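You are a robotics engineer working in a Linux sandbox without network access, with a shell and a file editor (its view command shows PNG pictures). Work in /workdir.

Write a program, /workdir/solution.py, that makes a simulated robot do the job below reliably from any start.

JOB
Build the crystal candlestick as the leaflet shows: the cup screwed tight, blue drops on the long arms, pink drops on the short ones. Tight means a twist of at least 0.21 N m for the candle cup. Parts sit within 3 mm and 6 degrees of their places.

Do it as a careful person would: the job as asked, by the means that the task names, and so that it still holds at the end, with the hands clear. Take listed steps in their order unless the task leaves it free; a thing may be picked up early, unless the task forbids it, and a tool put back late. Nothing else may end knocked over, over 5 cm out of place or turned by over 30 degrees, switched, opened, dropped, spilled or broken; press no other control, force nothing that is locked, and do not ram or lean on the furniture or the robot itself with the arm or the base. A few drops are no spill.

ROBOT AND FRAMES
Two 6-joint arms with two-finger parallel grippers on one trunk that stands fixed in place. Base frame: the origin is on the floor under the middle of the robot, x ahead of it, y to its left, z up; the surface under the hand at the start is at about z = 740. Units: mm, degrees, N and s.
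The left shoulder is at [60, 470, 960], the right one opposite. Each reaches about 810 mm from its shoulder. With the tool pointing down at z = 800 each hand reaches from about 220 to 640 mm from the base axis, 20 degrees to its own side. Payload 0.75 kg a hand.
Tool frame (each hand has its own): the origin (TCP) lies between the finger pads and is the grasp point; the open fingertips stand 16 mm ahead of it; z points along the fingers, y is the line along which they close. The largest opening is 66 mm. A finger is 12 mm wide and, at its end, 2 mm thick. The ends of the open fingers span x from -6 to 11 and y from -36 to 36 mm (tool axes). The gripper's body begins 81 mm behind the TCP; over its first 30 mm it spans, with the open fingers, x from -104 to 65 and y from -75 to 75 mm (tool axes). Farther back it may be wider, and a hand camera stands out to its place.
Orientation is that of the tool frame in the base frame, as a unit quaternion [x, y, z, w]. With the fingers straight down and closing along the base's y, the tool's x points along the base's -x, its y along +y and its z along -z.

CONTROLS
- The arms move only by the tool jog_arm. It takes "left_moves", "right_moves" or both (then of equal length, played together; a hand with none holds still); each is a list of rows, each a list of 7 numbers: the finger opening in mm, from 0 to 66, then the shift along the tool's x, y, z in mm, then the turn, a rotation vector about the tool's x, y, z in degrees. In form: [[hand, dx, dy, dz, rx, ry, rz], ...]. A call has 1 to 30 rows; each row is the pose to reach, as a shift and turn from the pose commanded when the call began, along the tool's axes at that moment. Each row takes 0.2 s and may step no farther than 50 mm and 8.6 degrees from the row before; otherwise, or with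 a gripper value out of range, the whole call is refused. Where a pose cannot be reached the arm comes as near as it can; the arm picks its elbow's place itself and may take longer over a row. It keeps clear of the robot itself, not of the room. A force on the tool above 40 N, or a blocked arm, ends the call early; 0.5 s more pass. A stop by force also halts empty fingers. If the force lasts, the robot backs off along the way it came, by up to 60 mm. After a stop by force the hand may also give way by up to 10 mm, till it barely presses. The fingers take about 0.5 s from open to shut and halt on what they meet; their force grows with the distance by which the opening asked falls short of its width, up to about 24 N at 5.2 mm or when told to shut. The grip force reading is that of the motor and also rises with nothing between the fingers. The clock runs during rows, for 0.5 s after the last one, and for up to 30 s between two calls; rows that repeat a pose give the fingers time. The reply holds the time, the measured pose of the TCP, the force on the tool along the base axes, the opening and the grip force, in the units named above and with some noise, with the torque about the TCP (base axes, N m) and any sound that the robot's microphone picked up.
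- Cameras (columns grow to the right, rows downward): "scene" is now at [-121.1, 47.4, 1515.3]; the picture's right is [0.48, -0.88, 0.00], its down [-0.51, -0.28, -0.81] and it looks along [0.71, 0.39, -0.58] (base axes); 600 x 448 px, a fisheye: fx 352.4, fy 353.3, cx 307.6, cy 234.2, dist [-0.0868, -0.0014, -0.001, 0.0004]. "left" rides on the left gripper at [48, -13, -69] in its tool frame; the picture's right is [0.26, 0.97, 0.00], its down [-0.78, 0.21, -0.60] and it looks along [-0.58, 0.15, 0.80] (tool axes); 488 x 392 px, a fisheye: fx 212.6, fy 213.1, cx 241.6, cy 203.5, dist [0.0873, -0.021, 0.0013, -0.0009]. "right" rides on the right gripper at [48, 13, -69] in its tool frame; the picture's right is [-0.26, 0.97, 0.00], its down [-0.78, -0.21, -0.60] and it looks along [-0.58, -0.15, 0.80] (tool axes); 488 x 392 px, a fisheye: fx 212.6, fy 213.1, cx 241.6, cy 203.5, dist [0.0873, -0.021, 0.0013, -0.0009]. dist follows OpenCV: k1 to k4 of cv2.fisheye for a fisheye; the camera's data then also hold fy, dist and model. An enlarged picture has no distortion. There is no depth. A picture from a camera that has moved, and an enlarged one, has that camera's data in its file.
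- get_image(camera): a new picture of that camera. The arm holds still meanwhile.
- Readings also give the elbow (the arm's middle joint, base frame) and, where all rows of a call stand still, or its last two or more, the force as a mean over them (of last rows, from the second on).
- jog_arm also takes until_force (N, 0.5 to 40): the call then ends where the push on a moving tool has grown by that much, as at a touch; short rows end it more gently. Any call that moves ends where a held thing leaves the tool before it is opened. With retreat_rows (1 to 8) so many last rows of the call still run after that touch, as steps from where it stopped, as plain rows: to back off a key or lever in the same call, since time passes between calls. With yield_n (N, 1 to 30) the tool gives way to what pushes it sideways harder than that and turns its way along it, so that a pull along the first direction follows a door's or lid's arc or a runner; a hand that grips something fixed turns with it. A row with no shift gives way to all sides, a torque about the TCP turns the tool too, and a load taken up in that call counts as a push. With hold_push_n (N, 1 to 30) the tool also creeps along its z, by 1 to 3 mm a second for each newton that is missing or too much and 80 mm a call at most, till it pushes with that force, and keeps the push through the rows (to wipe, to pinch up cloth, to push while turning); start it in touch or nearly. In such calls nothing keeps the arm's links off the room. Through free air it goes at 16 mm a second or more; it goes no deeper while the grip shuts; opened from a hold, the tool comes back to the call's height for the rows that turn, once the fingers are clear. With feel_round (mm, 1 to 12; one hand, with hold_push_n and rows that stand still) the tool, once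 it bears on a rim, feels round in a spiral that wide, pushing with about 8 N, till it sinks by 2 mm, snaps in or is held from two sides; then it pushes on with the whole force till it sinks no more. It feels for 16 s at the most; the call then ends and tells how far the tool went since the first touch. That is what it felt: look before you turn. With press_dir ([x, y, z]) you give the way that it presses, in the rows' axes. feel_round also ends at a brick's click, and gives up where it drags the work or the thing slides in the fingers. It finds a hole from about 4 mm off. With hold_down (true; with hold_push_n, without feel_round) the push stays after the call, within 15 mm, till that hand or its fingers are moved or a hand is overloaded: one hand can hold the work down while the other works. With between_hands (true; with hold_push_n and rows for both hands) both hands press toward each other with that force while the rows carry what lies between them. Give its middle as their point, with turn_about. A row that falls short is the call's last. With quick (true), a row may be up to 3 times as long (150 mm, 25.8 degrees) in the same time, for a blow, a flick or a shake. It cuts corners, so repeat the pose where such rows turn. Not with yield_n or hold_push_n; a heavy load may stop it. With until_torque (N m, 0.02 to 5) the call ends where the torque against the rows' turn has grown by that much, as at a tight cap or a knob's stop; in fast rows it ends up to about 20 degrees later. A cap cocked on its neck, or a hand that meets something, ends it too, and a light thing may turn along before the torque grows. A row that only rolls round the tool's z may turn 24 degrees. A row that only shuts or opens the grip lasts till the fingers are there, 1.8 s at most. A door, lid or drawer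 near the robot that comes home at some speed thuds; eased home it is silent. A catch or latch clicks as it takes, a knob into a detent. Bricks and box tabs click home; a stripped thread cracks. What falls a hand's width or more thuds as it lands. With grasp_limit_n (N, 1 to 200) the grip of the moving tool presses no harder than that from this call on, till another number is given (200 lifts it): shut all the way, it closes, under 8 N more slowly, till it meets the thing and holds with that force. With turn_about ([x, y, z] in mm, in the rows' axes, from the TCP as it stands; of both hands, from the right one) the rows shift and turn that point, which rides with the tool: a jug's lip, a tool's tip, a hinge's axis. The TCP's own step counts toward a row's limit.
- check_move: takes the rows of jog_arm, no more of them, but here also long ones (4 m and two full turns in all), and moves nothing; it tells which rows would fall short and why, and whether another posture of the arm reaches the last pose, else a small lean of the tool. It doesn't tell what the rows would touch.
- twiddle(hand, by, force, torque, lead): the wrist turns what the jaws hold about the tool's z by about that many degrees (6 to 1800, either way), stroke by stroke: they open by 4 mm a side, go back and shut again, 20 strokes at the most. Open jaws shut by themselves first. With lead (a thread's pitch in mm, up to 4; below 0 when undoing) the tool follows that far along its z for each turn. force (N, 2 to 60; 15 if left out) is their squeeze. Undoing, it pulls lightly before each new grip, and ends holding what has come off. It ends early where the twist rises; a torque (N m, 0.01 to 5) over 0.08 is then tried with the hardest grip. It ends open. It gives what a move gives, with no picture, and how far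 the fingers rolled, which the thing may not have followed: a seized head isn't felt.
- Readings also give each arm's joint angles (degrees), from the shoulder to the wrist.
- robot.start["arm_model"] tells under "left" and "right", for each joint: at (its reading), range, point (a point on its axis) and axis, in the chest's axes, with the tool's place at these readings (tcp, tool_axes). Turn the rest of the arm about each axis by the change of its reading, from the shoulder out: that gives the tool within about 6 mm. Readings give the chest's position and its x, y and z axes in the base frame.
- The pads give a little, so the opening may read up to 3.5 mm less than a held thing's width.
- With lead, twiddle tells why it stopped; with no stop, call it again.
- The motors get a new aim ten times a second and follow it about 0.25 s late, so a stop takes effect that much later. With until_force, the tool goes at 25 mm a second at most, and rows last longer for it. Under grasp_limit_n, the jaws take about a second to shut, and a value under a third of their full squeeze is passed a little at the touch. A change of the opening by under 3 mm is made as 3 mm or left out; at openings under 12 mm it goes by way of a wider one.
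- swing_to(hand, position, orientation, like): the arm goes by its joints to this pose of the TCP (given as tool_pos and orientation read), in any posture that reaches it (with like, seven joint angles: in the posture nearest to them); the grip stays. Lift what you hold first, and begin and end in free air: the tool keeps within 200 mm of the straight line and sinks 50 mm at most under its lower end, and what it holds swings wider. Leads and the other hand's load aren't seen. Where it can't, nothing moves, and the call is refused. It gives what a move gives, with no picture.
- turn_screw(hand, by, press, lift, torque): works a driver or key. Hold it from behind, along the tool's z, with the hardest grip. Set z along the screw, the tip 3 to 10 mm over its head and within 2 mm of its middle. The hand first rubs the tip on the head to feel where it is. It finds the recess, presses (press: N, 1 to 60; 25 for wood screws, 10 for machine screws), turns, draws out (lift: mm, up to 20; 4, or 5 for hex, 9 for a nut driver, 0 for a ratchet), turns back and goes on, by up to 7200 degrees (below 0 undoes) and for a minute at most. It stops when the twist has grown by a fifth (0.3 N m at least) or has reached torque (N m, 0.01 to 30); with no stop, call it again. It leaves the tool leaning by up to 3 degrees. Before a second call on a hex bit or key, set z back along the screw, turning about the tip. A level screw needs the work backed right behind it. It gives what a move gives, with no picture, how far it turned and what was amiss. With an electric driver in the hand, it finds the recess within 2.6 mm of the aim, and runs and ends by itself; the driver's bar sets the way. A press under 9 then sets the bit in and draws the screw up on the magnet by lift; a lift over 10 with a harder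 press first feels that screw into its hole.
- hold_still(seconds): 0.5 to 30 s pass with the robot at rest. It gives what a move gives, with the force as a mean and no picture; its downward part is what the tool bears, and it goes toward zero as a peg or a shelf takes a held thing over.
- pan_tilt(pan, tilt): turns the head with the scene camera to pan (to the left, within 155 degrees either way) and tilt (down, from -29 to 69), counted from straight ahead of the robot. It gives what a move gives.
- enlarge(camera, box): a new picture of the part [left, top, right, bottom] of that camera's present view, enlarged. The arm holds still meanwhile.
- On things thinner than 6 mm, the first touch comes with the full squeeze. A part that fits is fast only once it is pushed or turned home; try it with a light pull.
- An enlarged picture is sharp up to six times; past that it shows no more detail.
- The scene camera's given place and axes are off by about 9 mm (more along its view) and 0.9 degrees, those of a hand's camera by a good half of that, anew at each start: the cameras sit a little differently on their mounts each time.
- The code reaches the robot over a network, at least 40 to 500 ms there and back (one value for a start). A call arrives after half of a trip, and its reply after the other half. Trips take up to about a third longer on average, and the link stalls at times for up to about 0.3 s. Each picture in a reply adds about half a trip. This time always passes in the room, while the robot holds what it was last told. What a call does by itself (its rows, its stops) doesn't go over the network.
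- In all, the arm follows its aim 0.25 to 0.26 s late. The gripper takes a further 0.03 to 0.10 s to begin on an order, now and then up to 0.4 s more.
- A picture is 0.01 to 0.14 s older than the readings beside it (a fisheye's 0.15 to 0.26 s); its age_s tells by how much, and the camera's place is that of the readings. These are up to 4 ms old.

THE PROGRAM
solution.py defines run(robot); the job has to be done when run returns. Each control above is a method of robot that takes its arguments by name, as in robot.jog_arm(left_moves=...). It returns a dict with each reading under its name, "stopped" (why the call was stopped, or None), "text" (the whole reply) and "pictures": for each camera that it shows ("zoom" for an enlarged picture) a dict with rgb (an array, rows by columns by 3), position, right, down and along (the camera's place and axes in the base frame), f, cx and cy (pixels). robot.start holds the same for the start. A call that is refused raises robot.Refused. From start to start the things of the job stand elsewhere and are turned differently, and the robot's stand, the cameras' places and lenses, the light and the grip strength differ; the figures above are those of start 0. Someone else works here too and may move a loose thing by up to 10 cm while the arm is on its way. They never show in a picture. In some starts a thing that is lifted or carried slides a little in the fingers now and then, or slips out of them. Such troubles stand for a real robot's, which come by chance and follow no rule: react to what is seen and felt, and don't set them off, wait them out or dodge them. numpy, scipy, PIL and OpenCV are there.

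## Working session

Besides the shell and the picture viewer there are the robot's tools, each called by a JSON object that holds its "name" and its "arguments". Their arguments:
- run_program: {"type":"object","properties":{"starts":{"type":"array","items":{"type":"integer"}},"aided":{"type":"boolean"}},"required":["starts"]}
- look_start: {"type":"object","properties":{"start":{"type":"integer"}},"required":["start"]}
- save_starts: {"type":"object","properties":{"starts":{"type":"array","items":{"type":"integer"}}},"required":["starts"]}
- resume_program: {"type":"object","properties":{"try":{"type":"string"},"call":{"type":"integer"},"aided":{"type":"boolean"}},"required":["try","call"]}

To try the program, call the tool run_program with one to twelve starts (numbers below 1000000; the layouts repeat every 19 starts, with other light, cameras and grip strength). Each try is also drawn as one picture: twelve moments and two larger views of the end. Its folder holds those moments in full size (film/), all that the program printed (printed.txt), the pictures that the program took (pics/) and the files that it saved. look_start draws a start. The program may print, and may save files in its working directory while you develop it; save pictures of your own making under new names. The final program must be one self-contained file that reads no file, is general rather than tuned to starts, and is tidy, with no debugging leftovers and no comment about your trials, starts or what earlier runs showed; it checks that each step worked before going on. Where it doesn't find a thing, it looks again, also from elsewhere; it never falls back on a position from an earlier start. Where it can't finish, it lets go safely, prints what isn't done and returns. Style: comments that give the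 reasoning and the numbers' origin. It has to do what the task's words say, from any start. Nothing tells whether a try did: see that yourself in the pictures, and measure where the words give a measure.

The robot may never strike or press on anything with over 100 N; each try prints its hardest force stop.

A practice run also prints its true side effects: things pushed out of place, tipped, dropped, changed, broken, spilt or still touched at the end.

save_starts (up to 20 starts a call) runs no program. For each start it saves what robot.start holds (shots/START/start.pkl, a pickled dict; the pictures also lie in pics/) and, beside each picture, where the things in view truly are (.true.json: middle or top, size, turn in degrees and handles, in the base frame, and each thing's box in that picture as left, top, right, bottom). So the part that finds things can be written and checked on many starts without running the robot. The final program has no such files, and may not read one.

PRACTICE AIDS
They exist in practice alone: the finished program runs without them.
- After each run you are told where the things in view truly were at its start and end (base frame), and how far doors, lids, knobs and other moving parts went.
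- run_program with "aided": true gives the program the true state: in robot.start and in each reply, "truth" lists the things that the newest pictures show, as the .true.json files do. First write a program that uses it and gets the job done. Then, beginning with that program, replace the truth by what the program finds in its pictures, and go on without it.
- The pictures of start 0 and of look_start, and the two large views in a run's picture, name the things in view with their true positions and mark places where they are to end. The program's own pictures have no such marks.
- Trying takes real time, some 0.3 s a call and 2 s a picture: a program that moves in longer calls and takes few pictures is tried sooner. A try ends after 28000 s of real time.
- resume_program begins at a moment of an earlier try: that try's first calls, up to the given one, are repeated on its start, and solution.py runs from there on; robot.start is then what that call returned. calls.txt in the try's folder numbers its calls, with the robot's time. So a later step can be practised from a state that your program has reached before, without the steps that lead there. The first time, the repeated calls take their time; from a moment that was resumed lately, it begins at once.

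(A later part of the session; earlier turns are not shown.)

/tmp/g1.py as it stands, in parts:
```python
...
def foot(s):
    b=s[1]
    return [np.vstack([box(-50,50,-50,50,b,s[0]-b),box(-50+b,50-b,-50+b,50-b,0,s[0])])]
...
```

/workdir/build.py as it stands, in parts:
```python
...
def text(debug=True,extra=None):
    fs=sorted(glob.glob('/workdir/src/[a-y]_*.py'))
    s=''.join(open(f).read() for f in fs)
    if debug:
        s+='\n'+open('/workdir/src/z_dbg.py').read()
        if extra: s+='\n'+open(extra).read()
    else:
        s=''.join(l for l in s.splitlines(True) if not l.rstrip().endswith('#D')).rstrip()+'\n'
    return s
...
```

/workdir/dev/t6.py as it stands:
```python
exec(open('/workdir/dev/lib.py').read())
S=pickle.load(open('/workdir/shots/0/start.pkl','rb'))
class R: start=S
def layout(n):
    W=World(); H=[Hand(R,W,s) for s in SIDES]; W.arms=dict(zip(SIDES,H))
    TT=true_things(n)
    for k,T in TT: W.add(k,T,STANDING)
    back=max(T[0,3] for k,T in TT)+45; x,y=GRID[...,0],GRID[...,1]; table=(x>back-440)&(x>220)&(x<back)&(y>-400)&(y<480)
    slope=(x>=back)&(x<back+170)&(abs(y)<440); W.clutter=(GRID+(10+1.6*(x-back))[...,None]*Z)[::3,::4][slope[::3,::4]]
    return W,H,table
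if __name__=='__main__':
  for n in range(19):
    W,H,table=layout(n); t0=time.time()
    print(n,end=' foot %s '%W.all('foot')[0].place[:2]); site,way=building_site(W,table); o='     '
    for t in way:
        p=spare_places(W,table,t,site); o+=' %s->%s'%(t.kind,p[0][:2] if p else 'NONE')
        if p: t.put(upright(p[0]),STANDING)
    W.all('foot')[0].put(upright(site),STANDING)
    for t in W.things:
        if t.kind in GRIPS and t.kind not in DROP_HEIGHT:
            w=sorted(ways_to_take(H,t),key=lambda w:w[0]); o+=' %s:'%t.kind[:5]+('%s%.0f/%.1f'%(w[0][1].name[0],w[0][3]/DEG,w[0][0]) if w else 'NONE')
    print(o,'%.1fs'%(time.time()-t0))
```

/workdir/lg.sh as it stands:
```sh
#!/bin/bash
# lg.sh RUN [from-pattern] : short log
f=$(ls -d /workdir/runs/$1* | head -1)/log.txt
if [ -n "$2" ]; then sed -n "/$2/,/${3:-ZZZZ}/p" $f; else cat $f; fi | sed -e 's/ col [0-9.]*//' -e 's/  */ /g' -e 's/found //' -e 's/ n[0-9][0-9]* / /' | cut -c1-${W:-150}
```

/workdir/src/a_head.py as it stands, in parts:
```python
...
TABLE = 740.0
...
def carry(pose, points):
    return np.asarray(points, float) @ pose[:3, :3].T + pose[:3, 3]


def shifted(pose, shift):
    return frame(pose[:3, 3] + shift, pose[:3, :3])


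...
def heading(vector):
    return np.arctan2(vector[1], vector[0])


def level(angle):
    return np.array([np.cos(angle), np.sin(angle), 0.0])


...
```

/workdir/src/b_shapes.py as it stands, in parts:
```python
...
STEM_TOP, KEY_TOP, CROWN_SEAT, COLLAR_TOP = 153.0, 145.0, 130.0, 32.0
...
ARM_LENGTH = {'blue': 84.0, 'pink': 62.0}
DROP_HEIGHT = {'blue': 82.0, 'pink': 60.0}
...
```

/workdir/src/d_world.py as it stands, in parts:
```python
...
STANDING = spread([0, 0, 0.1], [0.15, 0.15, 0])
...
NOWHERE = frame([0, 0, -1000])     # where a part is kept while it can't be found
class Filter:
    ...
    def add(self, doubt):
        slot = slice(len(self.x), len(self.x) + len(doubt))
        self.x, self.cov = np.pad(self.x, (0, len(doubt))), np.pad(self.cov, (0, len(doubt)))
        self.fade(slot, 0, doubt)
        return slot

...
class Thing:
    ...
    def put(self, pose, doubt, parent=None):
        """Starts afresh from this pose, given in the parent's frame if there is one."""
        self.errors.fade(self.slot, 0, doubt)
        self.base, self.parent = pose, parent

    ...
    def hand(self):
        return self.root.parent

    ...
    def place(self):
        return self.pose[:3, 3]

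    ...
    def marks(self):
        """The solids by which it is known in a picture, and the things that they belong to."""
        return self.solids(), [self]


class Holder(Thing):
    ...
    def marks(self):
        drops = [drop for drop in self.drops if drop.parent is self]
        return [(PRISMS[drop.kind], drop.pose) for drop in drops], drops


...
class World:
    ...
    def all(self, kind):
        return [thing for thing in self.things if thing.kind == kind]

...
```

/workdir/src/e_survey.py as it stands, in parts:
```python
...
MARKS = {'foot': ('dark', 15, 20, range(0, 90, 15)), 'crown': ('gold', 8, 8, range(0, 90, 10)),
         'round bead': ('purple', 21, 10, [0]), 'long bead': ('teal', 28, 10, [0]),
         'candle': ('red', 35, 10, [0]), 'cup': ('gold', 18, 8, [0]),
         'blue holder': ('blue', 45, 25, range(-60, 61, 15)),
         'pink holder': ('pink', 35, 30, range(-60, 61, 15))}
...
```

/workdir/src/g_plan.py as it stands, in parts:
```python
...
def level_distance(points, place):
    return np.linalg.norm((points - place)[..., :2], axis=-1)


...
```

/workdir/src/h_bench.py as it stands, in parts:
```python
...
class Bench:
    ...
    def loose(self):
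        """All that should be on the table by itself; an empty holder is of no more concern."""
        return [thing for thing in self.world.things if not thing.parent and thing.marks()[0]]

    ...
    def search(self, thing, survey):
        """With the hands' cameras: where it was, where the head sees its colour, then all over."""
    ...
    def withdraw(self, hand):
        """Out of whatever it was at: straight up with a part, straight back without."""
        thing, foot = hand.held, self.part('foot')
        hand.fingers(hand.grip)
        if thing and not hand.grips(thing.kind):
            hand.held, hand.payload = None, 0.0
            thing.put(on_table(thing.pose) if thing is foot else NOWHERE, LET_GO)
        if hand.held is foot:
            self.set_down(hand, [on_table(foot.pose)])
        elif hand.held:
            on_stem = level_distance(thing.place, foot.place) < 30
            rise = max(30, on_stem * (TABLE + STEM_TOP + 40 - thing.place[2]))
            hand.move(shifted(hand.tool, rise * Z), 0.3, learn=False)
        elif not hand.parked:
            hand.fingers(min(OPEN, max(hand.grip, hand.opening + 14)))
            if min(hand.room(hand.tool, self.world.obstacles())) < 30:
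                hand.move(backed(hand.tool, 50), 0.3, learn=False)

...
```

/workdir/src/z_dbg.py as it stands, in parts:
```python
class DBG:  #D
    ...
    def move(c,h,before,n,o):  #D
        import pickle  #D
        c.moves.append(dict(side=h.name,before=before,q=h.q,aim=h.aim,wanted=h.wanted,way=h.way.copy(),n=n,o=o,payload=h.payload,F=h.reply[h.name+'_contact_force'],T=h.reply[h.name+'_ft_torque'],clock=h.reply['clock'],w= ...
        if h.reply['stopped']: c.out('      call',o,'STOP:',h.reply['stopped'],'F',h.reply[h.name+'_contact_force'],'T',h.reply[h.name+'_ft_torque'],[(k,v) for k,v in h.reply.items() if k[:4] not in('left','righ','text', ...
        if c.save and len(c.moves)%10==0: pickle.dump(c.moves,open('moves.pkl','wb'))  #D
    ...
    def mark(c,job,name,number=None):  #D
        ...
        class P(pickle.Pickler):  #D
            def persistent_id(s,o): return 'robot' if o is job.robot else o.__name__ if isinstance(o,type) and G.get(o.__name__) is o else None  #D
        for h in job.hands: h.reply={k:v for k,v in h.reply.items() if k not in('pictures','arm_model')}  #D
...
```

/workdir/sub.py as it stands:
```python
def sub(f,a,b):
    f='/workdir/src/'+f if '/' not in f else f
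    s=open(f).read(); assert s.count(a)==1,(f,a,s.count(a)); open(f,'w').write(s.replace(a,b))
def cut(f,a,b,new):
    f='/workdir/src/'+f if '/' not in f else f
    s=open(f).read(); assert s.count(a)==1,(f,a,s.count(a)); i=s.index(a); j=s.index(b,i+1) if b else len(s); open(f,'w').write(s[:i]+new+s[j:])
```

```bash
cd /workdir && cat > /tmp/e3.py <<'EOF'
from sub import *
sub('h_bench.py',"if not thing.parent and thing.marks()[0]]","if not thing.parent and thing.marks()[0] and thing.kind in MARKS]")
sub('h_bench.py','''            on_stem = level_distance(thing.place, foot.place) < 30
            rise = max(30, on_stem * (TABLE + STEM_TOP + 40 - thing.place[2]))
''','''            outward = carry(thing.pose, thing.pivot) - foot.place
            away = np.hypot(*outward[:2])
            if away < ARM_LENGTH.get(thing.kind, 0) + 5 and abs(outward[2] - CROWN_SEAT) < 15:
                # Its ring may be on a hook: over the end post and off it.
                hand.move(shifted(hand.tool, (CROWN_SEAT + 4 - outward[2]) * Z), 0.12, learn=False)
                hand.move(shifted(hand.tool, 30 * level(heading(outward))), 0.12, learn=False)
            rise = max(30, (away < 30) * (TABLE + STEM_TOP + 40 - thing.place[2]))
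''')
sub('z_dbg.py',"return 'robot' if o is job.robot else","return 'robot' if o is job.robot else 'NOWHERE' if o is NOWHERE else")
sub('/workdir/dev/t6.py',"    for k,T in TT: W.add(k,T,STANDING)\n","""    for k,T in TT:
        if k=='holder':
            c=min((t for t in TT if t[0] in DROP_HEIGHT),key=lambda t:np.linalg.norm(t[1][:2,3]-T[:2,3]))[0]; W.all(c+' holder')[0].put(T,STANDING)
        elif k not in DROP_HEIGHT: W.all(k)[0].put(T,STANDING)
""")
EOF
python3 /tmp/e3.py && python3 build.py && timeout 500 python3 dev/t6.py | cut -c1-230
```

```text
0 foot [538. -27.] site [340.  50. 740.] cost 10.6 left 504.8 right 590.6 ['cup', 'candle']
      cup->[495. 155.] candle->[ 390. -115.] foot:l0/0.0 round:l30/1.7 long :r0/0.0 crown:l0/1.0 cup:l0/0.0 candl:r0/0.0 4.0s
1 foot [500. -65.] site [320.  35. 740.] cost 10.6 left 506.8 right 568.0 ['cup', 'candle']
      cup->[ 285. -250.] candle->[390. 200.] foot:l0/0.0 round:l0/0.3 long :r20/2.0 crown:l0/1.0 cup:r0/0.7 candl:l0/0.0 3.3s
2 foot [331.  77.] site [305. 140. 740.] cost 8.4 left 411.0 right 657.4 ['cup']
      cup->[465. 230.] foot:l0/0.0 round:l-25/1.9 long :l0/0.1 crown:l0/1.1 cup:l0/0.2 candl:l30/0.7 4.6s
3 foot [469.  10.] site [305. 125. 740.] cost 3.9 left 423.1 right 643.5 []
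      foot:l0/0.0 round:r40/2.9 long :r0/0.0 crown:l0/1.0 cup:r30/1.0 candl:r0/0.0 2.7s
4 foot [350.   0.] site [310.  35. 740.] cost 1.8 left 501.7 right 563.5 []
      foot:l0/0.0 round:l0/0.2 long :l0/0.0 crown:l10/1.6 cup:l30/0.7 candl:l40/1.4 2.9s
5 foot [550.  22.] site [310. 115. 740.] cost 11.8 left 434.2 right 636.2 ['round bead', 'cup']
      round bead->[315. 245.] cup->[ 465. -145.] foot:l0/0.0 round:l0/0.2 long :r30/0.7 crown:l0/1.0 cup:r0/0.1 candl:r0/0.0 4.5s
6 foot [444.  65.] site [305.  45. 740.] cost 7.9 left 490.6 right 570.3 ['cup']
      cup->[285. 260.] foot:l0/0.0 round:l0/0.1 long :r-12/0.9 crown:l0/2.2 cup:l-12/0.8 candl:l20/0.4 3.6s
7 foot [554.  59.] site [450. 110. 740.] cost 23.3 left 530.8 right 698.9 ['cup', 'candle']
      cup->[ 300. -100.] candle->[270. 125.] foot:l0/0.0 round:l0/0.4 long :r0/0.0 crown:l0/1.0 cup:r0/0.1 candl:l0/0.0 4.3s
8 foot [399.  54.] site [345.  55. 740.] cost 1.8 left 503.4 right 597.4 []
      foot:l0/0.0 round:l0/0.0 long :l20/0.6 crown:l0/1.0 cup:r0/0.1 candl:l30/0.6 2.4s
9 foot [525.  -2.] site [320. 125. 740.] cost 8.4 left 432.0 right 649.3 ['round bead']
      round bead->[375. 245.] foot:l0/0.0 round:l0/0.0 long :NONE crown:l0/1.0 cup:l10/0.2 candl:r0/0.0 3.1s
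10 foot [544.  20.] site [440.  80. 740.] cost 7.9 left 544.5 right 668.5 []
      foot:l0/0.0 round:l0/0.0 long :l0/0.0 crown:l0/1.0 cup:r0/0.1 candl:r10/0.2 3.5s
11 foot [403.  22.] site [340.  55. 740.] cost 5.9 left 500.6 right 595.0 ['candle']
      candle->[390. 230.] foot:l0/0.0 round:l0/0.1 long :r0/0.4 crown:l0/1.3 cup:l20/0.5 candl:l0/0.0 2.8s
12 foot [568. 108.] site [305. 105. 740.] cost 11.5 left 439.6 right 625.0 ['round bead', 'cup']
      round bead->[330. 230.] cup->[450. 215.] foot:l0/0.0 round:l0/0.0 long :r20/0.9 crown:l0/1.0 cup:l0/0.0 candl:l20/0.4 3.2s
13 foot [581. 199.] site [315. 115. 740.] cost 17.3 left 437.1 right 638.2 ['long bead', 'cup']
      long bead->[375. 335.] cup->[270. -70.] foot:l0/0.0 round:l0/0.0 long :l0/0.2 crown:l0/1.7 cup:r0/0.6 candl:l0/0.0 4.0s
14 foot [521.  27.] site [345.  55. 740.] cost 6.4 left 503.4 right 597.4 ['round bead']
      round bead->[390. -70.] foot:l0/0.0 round:r0/0.0 long :r0/0.0 crown:l0/1.0 cup:r20/1.8 candl:r0/0.0 3.5s
15 foot [531.  -1.] site [360.  60. 740.] cost 10.7 left 508.0 right 609.0 ['cup', 'candle']
      cup->[345. 260.] candle->[ 270. -190.] foot:l0/0.0 round:l0/0.4 long :l0/0.0 crown:l0/1.1 cup:l0/0.1 candl:r0/0.1 3.6s
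16 foot [389.  34.] site [389.  34. 740.] cost 1.8 left 546.2 right 601.9 []
      foot:l0/0.0 round:l30/0.9 long :r10/0.2 crown:l0/1.4 cup:l0/0.0 candl:r10/0.2 2.3s
17 foot [456.  48.] site [345.  55. 740.] cost 2.1 left 503.4 right 597.4 []
      foot:l0/0.0 round:r0/0.0 long :r0/0.0 crown:l0/1.0 cup:r40/2.7 candl:r0/0.7 2.8s
18 foot [493.   2.] site [305.  20. 740.] cost 2.6 left 512.4 right 547.8 []
      foot:l0/0.0 round:NONE long :r0/0.0 crown:l0/1.0 cup:l30/0.8 candl:l0/0.0 2.4s
```

{"name": "run_program", "arguments": {"starts": [1,2,7,9], "aided": true}}

```text
start 1: the program ran to its end; ended at 1313 s after 782 calls; force stops 0; side effects: none; picture: runs/023_start1/film.png
truly, at the start (base frame, mm): candlestick foot middle [500.0, -65.0, 817.0], turned 158.0 degrees; round stem bead middle [296.0, 148.0, 761.0], turned -83.0 degrees; long stem bead middle [625.0, -138.0, 768.0], turned -105.0 degrees; hook crown middle [516.0, 168.0, 748.0], turned -60.0 degrees; candle middle [371.0, 23.0, 775.0], turned -159.0 degrees; long prism drop middle [378.0, -181.0, 789.0], turned -4.0 degrees; long prism drop middle [424.0, -184.0, 789.0], turned -4.0 degrees; long prism drop middle [470.0, -187.0, 789.0], turned -4.0 degrees; long prism drop middle [516.0, -189.0, 789.0], turned -4.0 degrees; short prism drop middle [432.0, -317.0, 778.0], turned 16.0 degrees; short prism drop middle [476.0, -304.0, 778.0], turned 16.0 degrees; short prism drop middle [520.0, -291.0, 778.0], turned 16.0 degrees; short prism drop middle [564.0, -278.0, 778.0], turned 16.0 degrees; candle cup middle [386.0, -52.0, 755.0], turned -15.0 degrees; drop holder middle [447.0, -185.0, 753.0], turned -94.0 degrees; drop holder middle [498.0, -298.0, 753.0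], turned -74.0 degrees
truly, at the end (base frame, mm): candlestick foot middle [351.0, 32.0, 817.0], turned -115.0 degrees; round stem bead middle [351.0, 32.0, 793.0], turned 22.0 degrees; long stem bead middle [351.0, 32.0, 842.0], turned -3.0 degrees; hook crown middle [351.0, 32.0, 878.0], turned -26.0 degrees; candle middle [351.0, 33.0, 934.0], turned 169.0 degrees; long prism drop middle [420.0, -1.0, 834.0], turned 154.0 degrees; long prism drop middle [319.0, -36.0, 834.0], turned 63.0 degrees; long prism drop middle [384.0, 101.0, 834.0], turned -117.0 degrees; long prism drop middle [282.0, 65.0, 834.0], turned -26.0 degrees; short prism drop middle [333.0, 83.0, 845.0], turned -73.0 degrees; short prism drop middle [401.0, 50.0, 845.0], turned -164.0 degrees; short prism drop middle [301.0, 15.0, 845.0], turned 17.0 degrees; short prism drop middle [369.0, -19.0, 845.0], turned 108.0 degrees; candle cup middle [351.0, 32.0, 901.0], turned -31.0 degrees; drop holder middle [499.0, -297.0, 753.0], turned -74.0 degrees
Could not screw the cup tight: the cup does not get tight.
The candlestick is built; the cup took 0.29 N m.

start 2: the program ran to its end; ended at 1068 s after 593 calls; force stops 0; side effects: none; picture: runs/023_start2/film.png
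truly, at the start (base frame, mm): candlestick foot middle [331.0, 77.0, 817.0], turned -104.0 degrees; round stem bead middle [207.0, 259.0, 761.0], turned 124.0 degrees; long stem bead middle [465.0, 127.0, 768.0], turned -99.0 degrees; hook crown middle [416.0, 412.0, 748.0], turned 162.0 degrees; candle middle [504.0, -12.0, 775.0], turned -14.0 degrees; long prism drop middle [286.0, -47.0, 789.0], turned 3.0 degrees; long prism drop middle [332.0, -45.0, 789.0], turned 3.0 degrees; long prism drop middle [378.0, -43.0, 789.0], turned 3.0 degrees; long prism drop middle [424.0, -40.0, 789.0], turned 3.0 degrees; short prism drop middle [312.0, -143.0, 778.0], turned -13.0 degrees; short prism drop middle [357.0, -153.0, 778.0], turned -13.0 degrees; short prism drop middle [401.0, -164.0, 778.0], turned -13.0 degrees; short prism drop middle [446.0, -175.0, 778.0], turned -13.0 degrees; candle cup middle [415.0, 203.0, 755.0], turned -48.0 degrees; drop holder middle [355.0, -44.0, 753.0], turned -87.0 degrees; drop holder middle [379.0, -159.0, 753.0], turned -103.0 degrees
truly, at the end (base frame, mm): candlestick foot middle [306.0, 146.0, 817.0], turned -69.0 degrees; round stem bead middle [307.0, 146.0, 793.0], turned -37.0 degrees; long stem bead middle [307.0, 146.0, 842.0], turned -75.0 degrees; hook crown middle [306.0, 146.0, 878.0], turned 111.0 degrees; candle middle [306.0, 146.0, 934.0], turned -25.0 degrees; long prism drop middle [333.0, 78.0, 834.0], turned 109.0 degrees; long prism drop middle [279.0, 217.0, 834.0], turned -68.0 degrees; long prism drop middle [376.0, 173.0, 834.0], turned -159.0 degrees; long prism drop middle [238.0, 120.0, 834.0], turned 21.0 degrees; short prism drop middle [356.0, 125.0, 845.0], turned 154.0 degrees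; short prism drop middle [328.0, 197.0, 845.0], turned -115.0 degrees; short prism drop middle [256.0, 168.0, 845.0], turned -28.0 degrees; short prism drop middle [285.0, 98.0, 845.0], turned 63.0 degrees; candle cup middle [306.0, 146.0, 901.0], turned -76.0 degrees; sample sign middle [600.0, 418.0, 757.0], turned -84.0 degrees
The candlestick is built; the cup took 0.28 N m.

start 7: the program ran to its end; ended at 1261 s after 660 calls; force stops 0; side effects: none; picture: runs/023_start7/film.png
truly, at the start (base frame, mm): candlestick foot middle [554.0, 59.0, 817.0], turned -110.0 degrees; round stem bead middle [302.0, 259.0, 761.0], turned -116.0 degrees; long stem bead middle [326.0, -194.0, 768.0], turned -122.0 degrees; hook crown middle [459.0, 283.0, 748.0], turned 98.0 degrees; candle middle [331.0, 121.0, 775.0], turned -80.0 degrees; long prism drop middle [313.0, 3.0, 789.0], turned -26.0 degrees; long prism drop middle [354.0, -17.0, 789.0], turned -26.0 degrees; long prism drop middle [395.0, -37.0, 789.0], turned -26.0 degrees; long prism drop middle [436.0, -58.0, 789.0], turned -26.0 degrees; short prism drop middle [424.0, -229.0, 778.0], turned 11.0 degrees; short prism drop middle [470.0, -221.0, 778.0], turned 11.0 degrees; short prism drop middle [515.0, -212.0, 778.0], turned 11.0 degrees; short prism drop middle [560.0, -203.0, 778.0], turned 11.0 degrees; candle cup middle [406.0, 84.0, 755.0], turned -9.0 degrees; drop holder middle [374.0, -27.0, 753.0], turned -116.0 degrees; drop holder middle [492.0, -216.0, 753.0], turned -79.0 degrees
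truly, at the end (base frame, mm): candlestick foot middle [436.0, 118.0, 817.0], turned -77.0 degrees; round stem bead middle [436.0, 118.0, 793.0], turned 21.0 degrees; long stem bead middle [436.0, 119.0, 842.0], turned -134.0 degrees; hook crown middle [436.0, 118.0, 878.0], turned 102.0 degrees; candle middle [435.0, 118.0, 934.0], turned -32.0 degrees; long prism drop middle [362.0, 101.0, 834.0], turned 13.0 degrees; long prism drop middle [419.0, 190.0, 834.0], turned -78.0 degrees; long prism drop middle [453.0, 44.0, 834.0], turned 102.0 degrees; long prism drop middle [509.0, 135.0, 834.0], turned -167.0 degrees; short prism drop middle [483.0, 89.0, 845.0], turned 147.0 degrees; short prism drop middle [464.0, 164.0, 845.0], turned -123.0 degrees; short prism drop middle [390.0, 146.0, 845.0], turned -33.0 degrees; short prism drop middle [406.0, 70.0, 845.0], turned 57.0 degrees; candle cup middle [436.0, 118.0, 901.0], turned 45.0 degrees; drop holder middle [491.0, -217.0, 753.0], turned -79.0 degrees
The candlestick is built; the cup took 0.27 N m.

start 9: the program ran to its end; ended at 1292 s after 717 calls; force stops 0; side effects: none; picture: runs/023_start9/film.png
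truly, at the start (base frame, mm): candlestick foot middle [525.0, -2.0, 817.0], turned 157.0 degrees; round stem bead middle [346.0, 54.0, 761.0], turned -131.0 degrees; long stem bead middle [632.0, -129.0, 768.0], turned 3.0 degrees; hook crown middle [533.0, 240.0, 748.0], turned 23.0 degrees; candle middle [368.0, -76.0, 775.0], turned 72.0 degrees; long prism drop middle [467.0, -192.0, 789.0], turned -7.0 degrees; long prism drop middle [513.0, -197.0, 789.0], turned -7.0 degrees; long prism drop middle [559.0, -202.0, 789.0], turned -7.0 degrees; long prism drop middle [604.0, -207.0, 789.0], turned -7.0 degrees; short prism drop middle [333.0, -298.0, 778.0], turned 10.0 degrees; short prism drop middle [378.0, -290.0, 778.0], turned 10.0 degrees; short prism drop middle [424.0, -282.0, 778.0], turned 10.0 degrees; short prism drop middle [469.0, -275.0, 778.0], turned 10.0 degrees; candle cup middle [313.0, -49.0, 755.0], turned 166.0 degrees; drop holder middle [401.0, -286.0, 753.0], turned -80.0 degrees; drop holder middle [536.0, -199.0, 753.0], turned -97.0 degrees
truly, at the end (base frame, mm): candlestick foot middle [317.0, 112.0, 817.0], turned 52.0 degrees; round stem bead middle [317.0, 112.0, 793.0], turned -108.0 degrees; long stem bead middle [318.0, 111.0, 842.0], turned -4.0 degrees; hook crown middle [317.0, 111.0, 878.0], turned -128.0 degrees; candle middle [317.0, 111.0, 934.0], turned 95.0 degrees; long prism drop middle [258.0, 157.0, 834.0], turned -39.0 degrees; long prism drop middle [271.0, 51.0, 834.0], turned 52.0 degrees; long prism drop middle [378.0, 65.0, 834.0], turned 142.0 degrees; long prism drop middle [363.0, 171.0, 834.0], turned -130.0 degrees; short prism drop middle [310.0, 164.0, 845.0], turned -86.0 degrees; short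 prism drop middle [264.0, 104.0, 845.0], turned 5.0 degrees; short prism drop middle [324.0, 58.0, 845.0], turned 94.0 degrees; candle cup middle [317.0, 112.0, 901.0], turned -33.0 degrees; drop holder middle [401.0, -288.0, 753.0], turned -79.0 degrees
Could not hang pink drop 1: the pink drop has to be taken anew.
Could not hang pink drop 1: the pink drop has to be taken anew.
The candlestick is built; the cup took 0.31 N m.
```

```bash
cd /workdir && cat > rep.py <<'EOF'
import sys,glob,re,collections
for d in sorted(glob.glob('/workdir/runs/%s*'%sys.argv[1]),key=lambda d:(d[:17],int(d.split('start')[-1]))):
    L=open(d+'/log.txt').read().splitlines(); o=[d[14:]]
    o.append('tight '+' '.join('%.2f'%float(l.split()[1]) for l in L if 'tightened' in l))
    o.append('strokes %d'%sum('stroke' in l for l in L))
    o.append('turns '+' '.join('%s'%l.split('by')[1].strip()[:-2] for l in L if 'turn by' in l))
    q=[float(l.split('off by')[1]) for l in L if 'quarters' in l]; o.append('off '+' '.join('%d'%x for x in q if abs(x)>8)+' (%d)'%len(q))
    o.append('seat %d'%sum('released' in l for l in L)); o.append('aims %d'%sum('MARK over' in l for l in L))
    f=[l.split() for l in L if 'final' in l and 'r-L' in l]
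    if f: o.append('dev '+' '.join('%.1f'%(float(x[4])+8) for x in f)+' tilt<=%d yaw<=%d'%(max(int(x[12].split('/')[0]) for x in f),max(abs(float(x[10])) for x in f)))
    r=collections.Counter(re.match(r'\s*fit#\d+ \w+ (.*?) n\d',l).group(1) for l in L if 'REJECTED' in l and 'crown' not in l and 'scene' not in l)
    o.append('rej '+str(dict(r)))
    print(' | '.join(o))
    for l in L:
        if 'SETBACK' in l or 'NOT THR' in l or ('STOP' in l and 'until_torque' not in l) or 'search' in l: print('    ',l[:int(sys.argv[2]) if len(sys.argv)>2 else 150])
EOF
python3 rep.py 023; W=130 ./lg.sh 023_start1 "MARK seated" "blue drop 1" | grep -v "settled\|twist lag\|fit#"; grep -h -A3 "turn by\|lifted" runs/023_start7/log.txt | grep "lifted\|turned\|turn by" | cut -c1-120
```

```text
023_start1 | tight 0.22 0.22 0.23 0.21 0.23 0.24 0.29 | strokes 7 | turns 45 90 60 90 | off 12 -9 (8) | seat 8 | aims 5 | dev 0.5 -0.8 0.5 0.5 0.1 -0.9 -1.2 0.1 tilt<=2 yaw<=4 | rej {}
     == call 407 t 692 SETBACK screw the cup tight the cup does not get tight
023_start2 | tight 0.28 | strokes 5 | turns 90 135 90 | off  (7) | seat 8 | aims 5 | dev -2.8 0.0 -1.0 -3.2 0.2 1.5 0.6 -1.6 tilt<=3 yaw<=4 | rej {}
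     == call 55 t 90 search round bead
023_start7 | tight 0.27 | strokes 5 | turns 60 75 90 90 | off  (8) | seat 9 | aims 5 | dev -0.1 -2.0 -0.1 -1.0 1.2 -0.1 -0.1 2.6 tilt<=3 yaw<=1 | rej {}
023_start9 | tight 0.31 | strokes 5 | turns 90 90 30 60 90 90 | off -10 (7) | seat 8 | aims 5 | dev -1.8 0.4 1.0 -1.2 0.5 -1.5 -0.4 0.5 tilt<=2 yaw<=3 | rej {}
     == call 467 t 864 SETBACK hang pink drop 1 the pink drop has to be taken anew
     == call 494 t 913 SETBACK hang pink drop 1 the pink drop has to be taken anew
== call 297 t 543 MARK seated None
 tightened 0.2191991054941942 TRUE [0. 0.] z 145.5 yaw 94 tilt 0/0 foot [347.0, 36.0] 174
 tightened 0.22322161634526516 TRUE [0. 0.] z 145.5 yaw 91 tilt 0/0 foot [347.0, 36.0] 174
 tightened 0.22715070594645503 TRUE [0. 0.] z 145.5 yaw 91 tilt 0/0 foot [348.0, 36.0] 173
 tightened 0.21496631074345152 TRUE [0. 0.] z 145.5 yaw 90 tilt 0/0 foot [348.0, 36.0] 173
 tightened 0.22500002669794417 TRUE [0. 0.] z 145.5 yaw 88 tilt 0/0 foot [348.0, 36.0] 173
 tightened 0.24201663920518846 TRUE [0. 0.] z 145.5 yaw 87 tilt 0/0 foot [348.0, 36.0] 173
== call 407 t 692 SETBACK screw the cup tight the cup does not get tight
== call 414 t 705 MARK screw the cup tight None
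 call {'until_torque': 0.1} STOP: stopped in row 2 (left hand): the torque grew by the amount asked; the commanded pose is now the
 stroke 150.3 TRUE [0. 0.] z 145.5 yaw 86 tilt 0/0 foot [348.0, 36.0] 173
== call 427 t 728 MARK seated None
 tightened 0.2897582019328196 TRUE [0. 0.] z 145.5 yaw 85 tilt 0/0 foot [347.0, 36.0] 173
== call 441 t 751 MARK hang blue drop 1 None
== call 386 t 757 turn by 60.0
   lifted TRUE [0. 0.] z 2.5 yaw 0 tilt 0/0 foot [431.0, 116.0] -115
   turned TRUE [0. 0.] z 1.5 yaw 0 tilt 0/0 foot [430.0, 115.0] -176 -0.0412045917343728
== call 457 t 891 turn by 75.0
   lifted TRUE [0. 0.] z 0.5 yaw 0 tilt 0/0 foot [430.0, 116.0] -176
   turned TRUE [0. 0.] z 3.5 yaw 0 tilt 1/1 foot [433.0, 113.0] 107 -0.02772029549840402
== call 504 t 983 turn by 90.0
   lifted TRUE [0. 0.] z 0.5 yaw 0 tilt 0/0 foot [431.0, 114.0] 107
   turned TRUE [0. 0.] z 2.5 yaw 0 tilt 1/1 foot [435.0, 114.0] 15 -0.026010568478498673
== call 570 t 1099 turn by 90.0
   lifted TRUE [0. 0.] z 1.5 yaw 0 tilt 0/0 foot [435.0, 115.0] 15
   turned TRUE [0. 0.] z 2.5 yaw 0 tilt 0/0 foot [437.0, 117.0] -77 -0.019860376609344314
```

```bash
cd /workdir && for s in 2 7; do grep "released\|final [bp]\|lowered\|turn by" runs/023_start$s/log.txt | sed -e 's/  */ /g' -e 's/TRUE //' | awk '/lowered/{l=$3" z"$7; next} {print ($1=="released"? "low " l " |":""), $0}' | cut -c1-120; done; W=130 ./lg.sh 023_start1 "MARK seated" "blue drop 1" | grep "twist lag\|tightened" | awk '/twist/{printf "%s/%s(%s) ",$3,$5,$9; g=$10} /tightened/{print "  grip",g}'
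```

```text
low -10.2 z-5.0 |  released [-1.1 0.5 0.2] 1.6 r-L -9.5 off 1.6 ringz -5.0 yaw -2 tilt 2/0
low -8.7 z-5.0 |  released [-0.2 1.6 0.1] 2.5 r-L -8.3 off 0.9 ringz -5.0 yaw 1 tilt 2/0
low -7.1 z-5.0 |  released [-0.2 0.7 -0. ] 1.1 r-L -7.3 off 1.2 ringz -5.0 yaw 0 tilt 2/0
 == call 352 t 650 turn by 90.0
low -11.8 z-4.0 |  released [0.6 1.5 0.1] 2.1 r-L -10.3 off -0.8 ringz -5.0 yaw 1 tilt 2/0
low -7.9 z-3.0 |  released [ 1.5 0.9 -0. ] 5.0 r-L -7.4 off 1.0 ringz -5.0 yaw -1 tilt 4/0
low -8.3 z-2.0 |  released [ 1.8 0.9 -0.1] 4.2 r-L -5.6 off 0.2 ringz -5.0 yaw -1 tilt 3/0
 == call 455 t 830 turn by 135.0
low -8.7 z-4.0 |  released [1.4 0.6 0. ] 3.8 r-L -8.1 off 0.2 ringz -5.0 yaw -4 tilt 3/0
 == call 500 t 920 turn by 90.0
low -10.5 z-2.0 |  released [-0.1 0.8 0.1] 3.1 r-L -9.6 off 0.3 ringz -5.0 yaw -3 tilt 3/0
  final blue r-L -10.8 off 0.8 ringz -5.0 yaw -2 tilt 2/0
  final blue r-L -8.0 off -0.2 ringz -5.0 yaw 1 tilt 2/0
  final blue r-L -9.0 off 0.1 ringz -5.0 yaw 0 tilt 1/0
  final blue r-L -11.2 off -0.1 ringz -5.0 yaw 0 tilt 3/0
  final pink r-L -7.8 off 1.2 ringz -5.0 yaw -2 tilt 3/0
  final pink r-L -6.5 off 0.6 ringz -5.0 yaw -1 tilt 2/0
  final pink r-L -7.4 off 0.2 ringz -5.0 yaw -4 tilt 3/0
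  final pink r-L -9.6 off 0.3 ringz -5.0 yaw -3 tilt 2/0
low -8.2 z-5.0 |  released [0.4 1.4 0. ] 2.4 r-L -7.8 off 1.4 ringz -5.0 yaw 1 tilt 2/0
low -8.5 z-5.0 |  released [0.1 1. 0.1] 2.6 r-L -8.7 off 0.9 ringz -5.0 yaw 0 tilt 2/0
low -7.3 z-5.0 |  released [ 1.4 0.9 -0. ] 2.1 r-L -6.5 off 1.1 ringz -5.0 yaw -1 tilt 2/0
 == call 386 t 757 turn by 60.0
low -8.8 z-4.0 |  released [0.9 0.7 0. ] 1.9 r-L -7.8 off -0.3 ringz -5.0 yaw 0 tilt 2/0
low -6.8 z-5.0 |  released [ 1.9 0.5 -0.2] 1.7 r-L -5.3 off 0.3 ringz -5.0 yaw -1 tilt 2/0
 == call 457 t 891 turn by 75.0
low -9.2 z-3.0 |  released [ 1.5 0.4 -0.1] 2.6 r-L -7.9 off 0.5 ringz -5.0 yaw -1 tilt 1/0
 == call 504 t 983 turn by 90.0
low -5.6 z-4.0 |  released [ 3.2 1. -0.2] 4.4 r-L -5.6 off 0.3 ringz -5.0 yaw -1 tilt 4/0
low -8.7 z-5.0 |  released [0.8 0.7 0. ] 3.3 r-L -8.3 off 1.0 ringz -5.0 yaw -1 tilt 2/0
 == call 570 t 1099 turn by 90.0
low -5.7 z-5.0 |  released [ 1.7 0.7 -0.2] 2.6 r-L -5.4 off -0.0 ringz -5.0 yaw -1 tilt 3/0
  final blue r-L -8.1 off -0.1 ringz -5.0 yaw 0 tilt 1/0
  final blue r-L -10.0 off 0.4 ringz -5.0 yaw -1 tilt 1/0
  final blue r-L -8.1 off -0.1 ringz -5.0 yaw -1 tilt 1/0
  final blue r-L -9.0 off 0.1 ringz -5.0 yaw 0 tilt 2/0
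  final pink r-L -6.8 off 0.3 ringz -5.0 yaw -1 tilt 3/0
  final pink r-L -8.1 off 0.6 ringz -5.0 yaw -1 tilt 2/0
  final pink r-L -8.1 off 0.6 ringz -5.0 yaw -1 tilt 3/0
  final pink r-L -5.4 off -0.0 ringz -5.0 yaw -1 tilt 3/0
0.283/0.24(30.2) 0.186/0.14(30.5)   grip 20.0
0.214/0.19(29.8) 0.224/0.22(30.0) 0.274/0.27(30.0) 0.142/0.11(29.5)   grip 20.4
0.216/0.24(29.8) 0.276/0.28(30.0) 0.229/0.22(30.0) 0.101/0.09(29.5)   grip 19.9
0.255/0.25(29.8) 0.253/0.22(29.8) 0.278/0.24(30.0) 0.118/0.03(30.0)   grip 19.9
0.297/0.23(29.5) 0.273/0.21(29.8) 0.243/0.25(30.0) 0.252/0.27(30.0) 0.132/0.15(29.0)   grip 19.0
0.267/0.26(29.2) 0.257/0.22(29.5) 0.291/0.25(29.8) 0.299/0.28(30.0) 0.053/0.01(29.5)   grip 19.6
0.355/0.31(28.8)   grip 19.8
```

```bash
cd /workdir && W=140 ./lg.sh 023_start2 "turn by 90" "pink drop 1" | head -42 | tail -26; python3 - <<'EOF'
import re
L=open('/workdir/runs/023_start2/log.txt').read().splitlines()
i=[k for k,l in enumerate(L) if 'r-L -11.8' in l and 'lowered' in l][0]
print([re.search(r'fit#(\d+)',l).group(1) for l in L[i-12:i+4] if 'fit#' in l])
EOF
```

```text
 twist lag 0.023 read -0.01 [-1.9, 1.0, -9.0] 28.1 33.3
 turned TRUE [0. 0.] z 1.5 yaw 0 tilt 0/0 foot [303.0, 143.0] 160 -0.037956177712788766
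 fit#147 left crown 0.60 mah 0.3 REJECTED [ 1. 0. 0.4 -0.1 -1.5 1.9] 
 fit#148 left crown 0.60 mah 6.0 REJECTED [ 1. 0.1 0.2 -0. -7.4 9.9] 
 fit#149 left crown 0.78 mah 19.7 [ 1. -0.1 0.6 -0.1 13.5 -18. ] err [ 0.7 0.3 -0.3] yaw -0 tilt 0/0
 fit#150 left crown 0.76 mah 6.3 [ 1. -0.1 0.5 -0.2 7.6 -10.1] err [ 0.6 0.4 -0.3] yaw 0 tilt 0/0
 fit#151 left crown 0.76 mah 0.5 [ 1. -0.1 0.4 -0.1 1.6 -2. ] err [ 0.6 0.4 -0.3] yaw 0 tilt 0/0
 fit#152 left crown 0.77 mah 2.4 [ 1.1 -0.1 0.4 -0.1 -4.4 6. ] err [ 0.6 0.4 -0.3] yaw 0 tilt 0/0
 fit#153 left crown 0.76 mah 11.9 [ 1.1 -0.2 0.5 -0. -10.3 14. ] err [ 0.6 0.4 -0.3] yaw 0 tilt 0/0
 fit#154 left crown 0.58 mah 11.9 REJECTED [ 1. 0. 0.3 -0.1 10.5 -14.1] 
 fit#155 left crown 0.58 mah 2.3 REJECTED [ 1. -0. 0.4 -0.1 4.5 -6.1] 
 quarters [2.8 1.6 1.4 1.5] off by -2.1
 fit#156 left crown 0.76 mah 0.2 [ 0.1 -0.2 0.4 -0.1 -0.1 0.3] err [ 0.6 0.4 -0.3] yaw 0 tilt 0/0
== call 370 t 684 MARK drop cost 1.7 hook 4 None
== call 370 t 684 take blue left tilt 30.0
 fit#157 left blue 0.86 mah 0.8 [ 0.3 0.3 0.9 -0.1 -0.5 -0.7] err [ 0.3 -0.4 0.1] yaw -0 tilt 1/0
 fit#158 left blue 0.86 mah 0.3 [-0. -0. 0.3 -0.1 0.2 0.1] err [ 0.4 -0.4 0.1] yaw -0 tilt 1/0
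 fit#159 left blue 0.84 mah 2.3 [-0.3 -0.2 0.6 0. 0.2 0. ] err [ 0.6 -0.6 0.1] yaw -0 tilt 1/0
 settled 0 [ 0.8 0.3 -2. 0.1 0.2 0.2]
 width 19.0
 fit#160 left blue 0.83 mah 2.5 [ 0.5 -0.3 0.1 2.7 -0.2 1. ] err [0.3 0.6 0.4] yaw -0 tilt 2/1
 fit#161 left crown 0.92 mah 0.9 [-0. 1. 1.3 -0.1 0.2 0.1] err [ 0.4 -1.1 -0.3] yaw 0 tilt 0/0
 fit#162 left crown 0.95 mah 2.1 [-0.4 -0.3 0.8 -0.1 -0.1 0.3] err [-0. -1.4 -0.3] yaw 0 tilt 0/0
 fit#163 left blue 0.82 mah 1.1 [ 0.1 -0.4 1. 0.3 -0.3 0.2] err [ 0.4 1.2 -0.2] yaw -1 tilt 0/2
 settled 0 [-0.2 -0.5 0.4 -0.5 -0.4 0.3]
 before TRUE r-L 7.2 off -1.9 ringz 2.0 yaw 0 tilt 2/0
['160', '161', '162', '163', '164', '165', '166', '167']
```

```bash
cd /workdir && ls && wc -l src/*.py
```

```text
build.py
dev
lg.sh
mont.py
pics
rep.py
resume.py
runs
shots
solution.py
src
start0
sub.py
   154 src/a_head.py
   134 src/b_shapes.py
   214 src/c_see.py
   334 src/d_world.py
   118 src/e_survey.py
   280 src/f_hand.py
   179 src/g_plan.py
   258 src/h_bench.py
   365 src/i_job.py
    83 src/z_dbg.py
  2119 total
```

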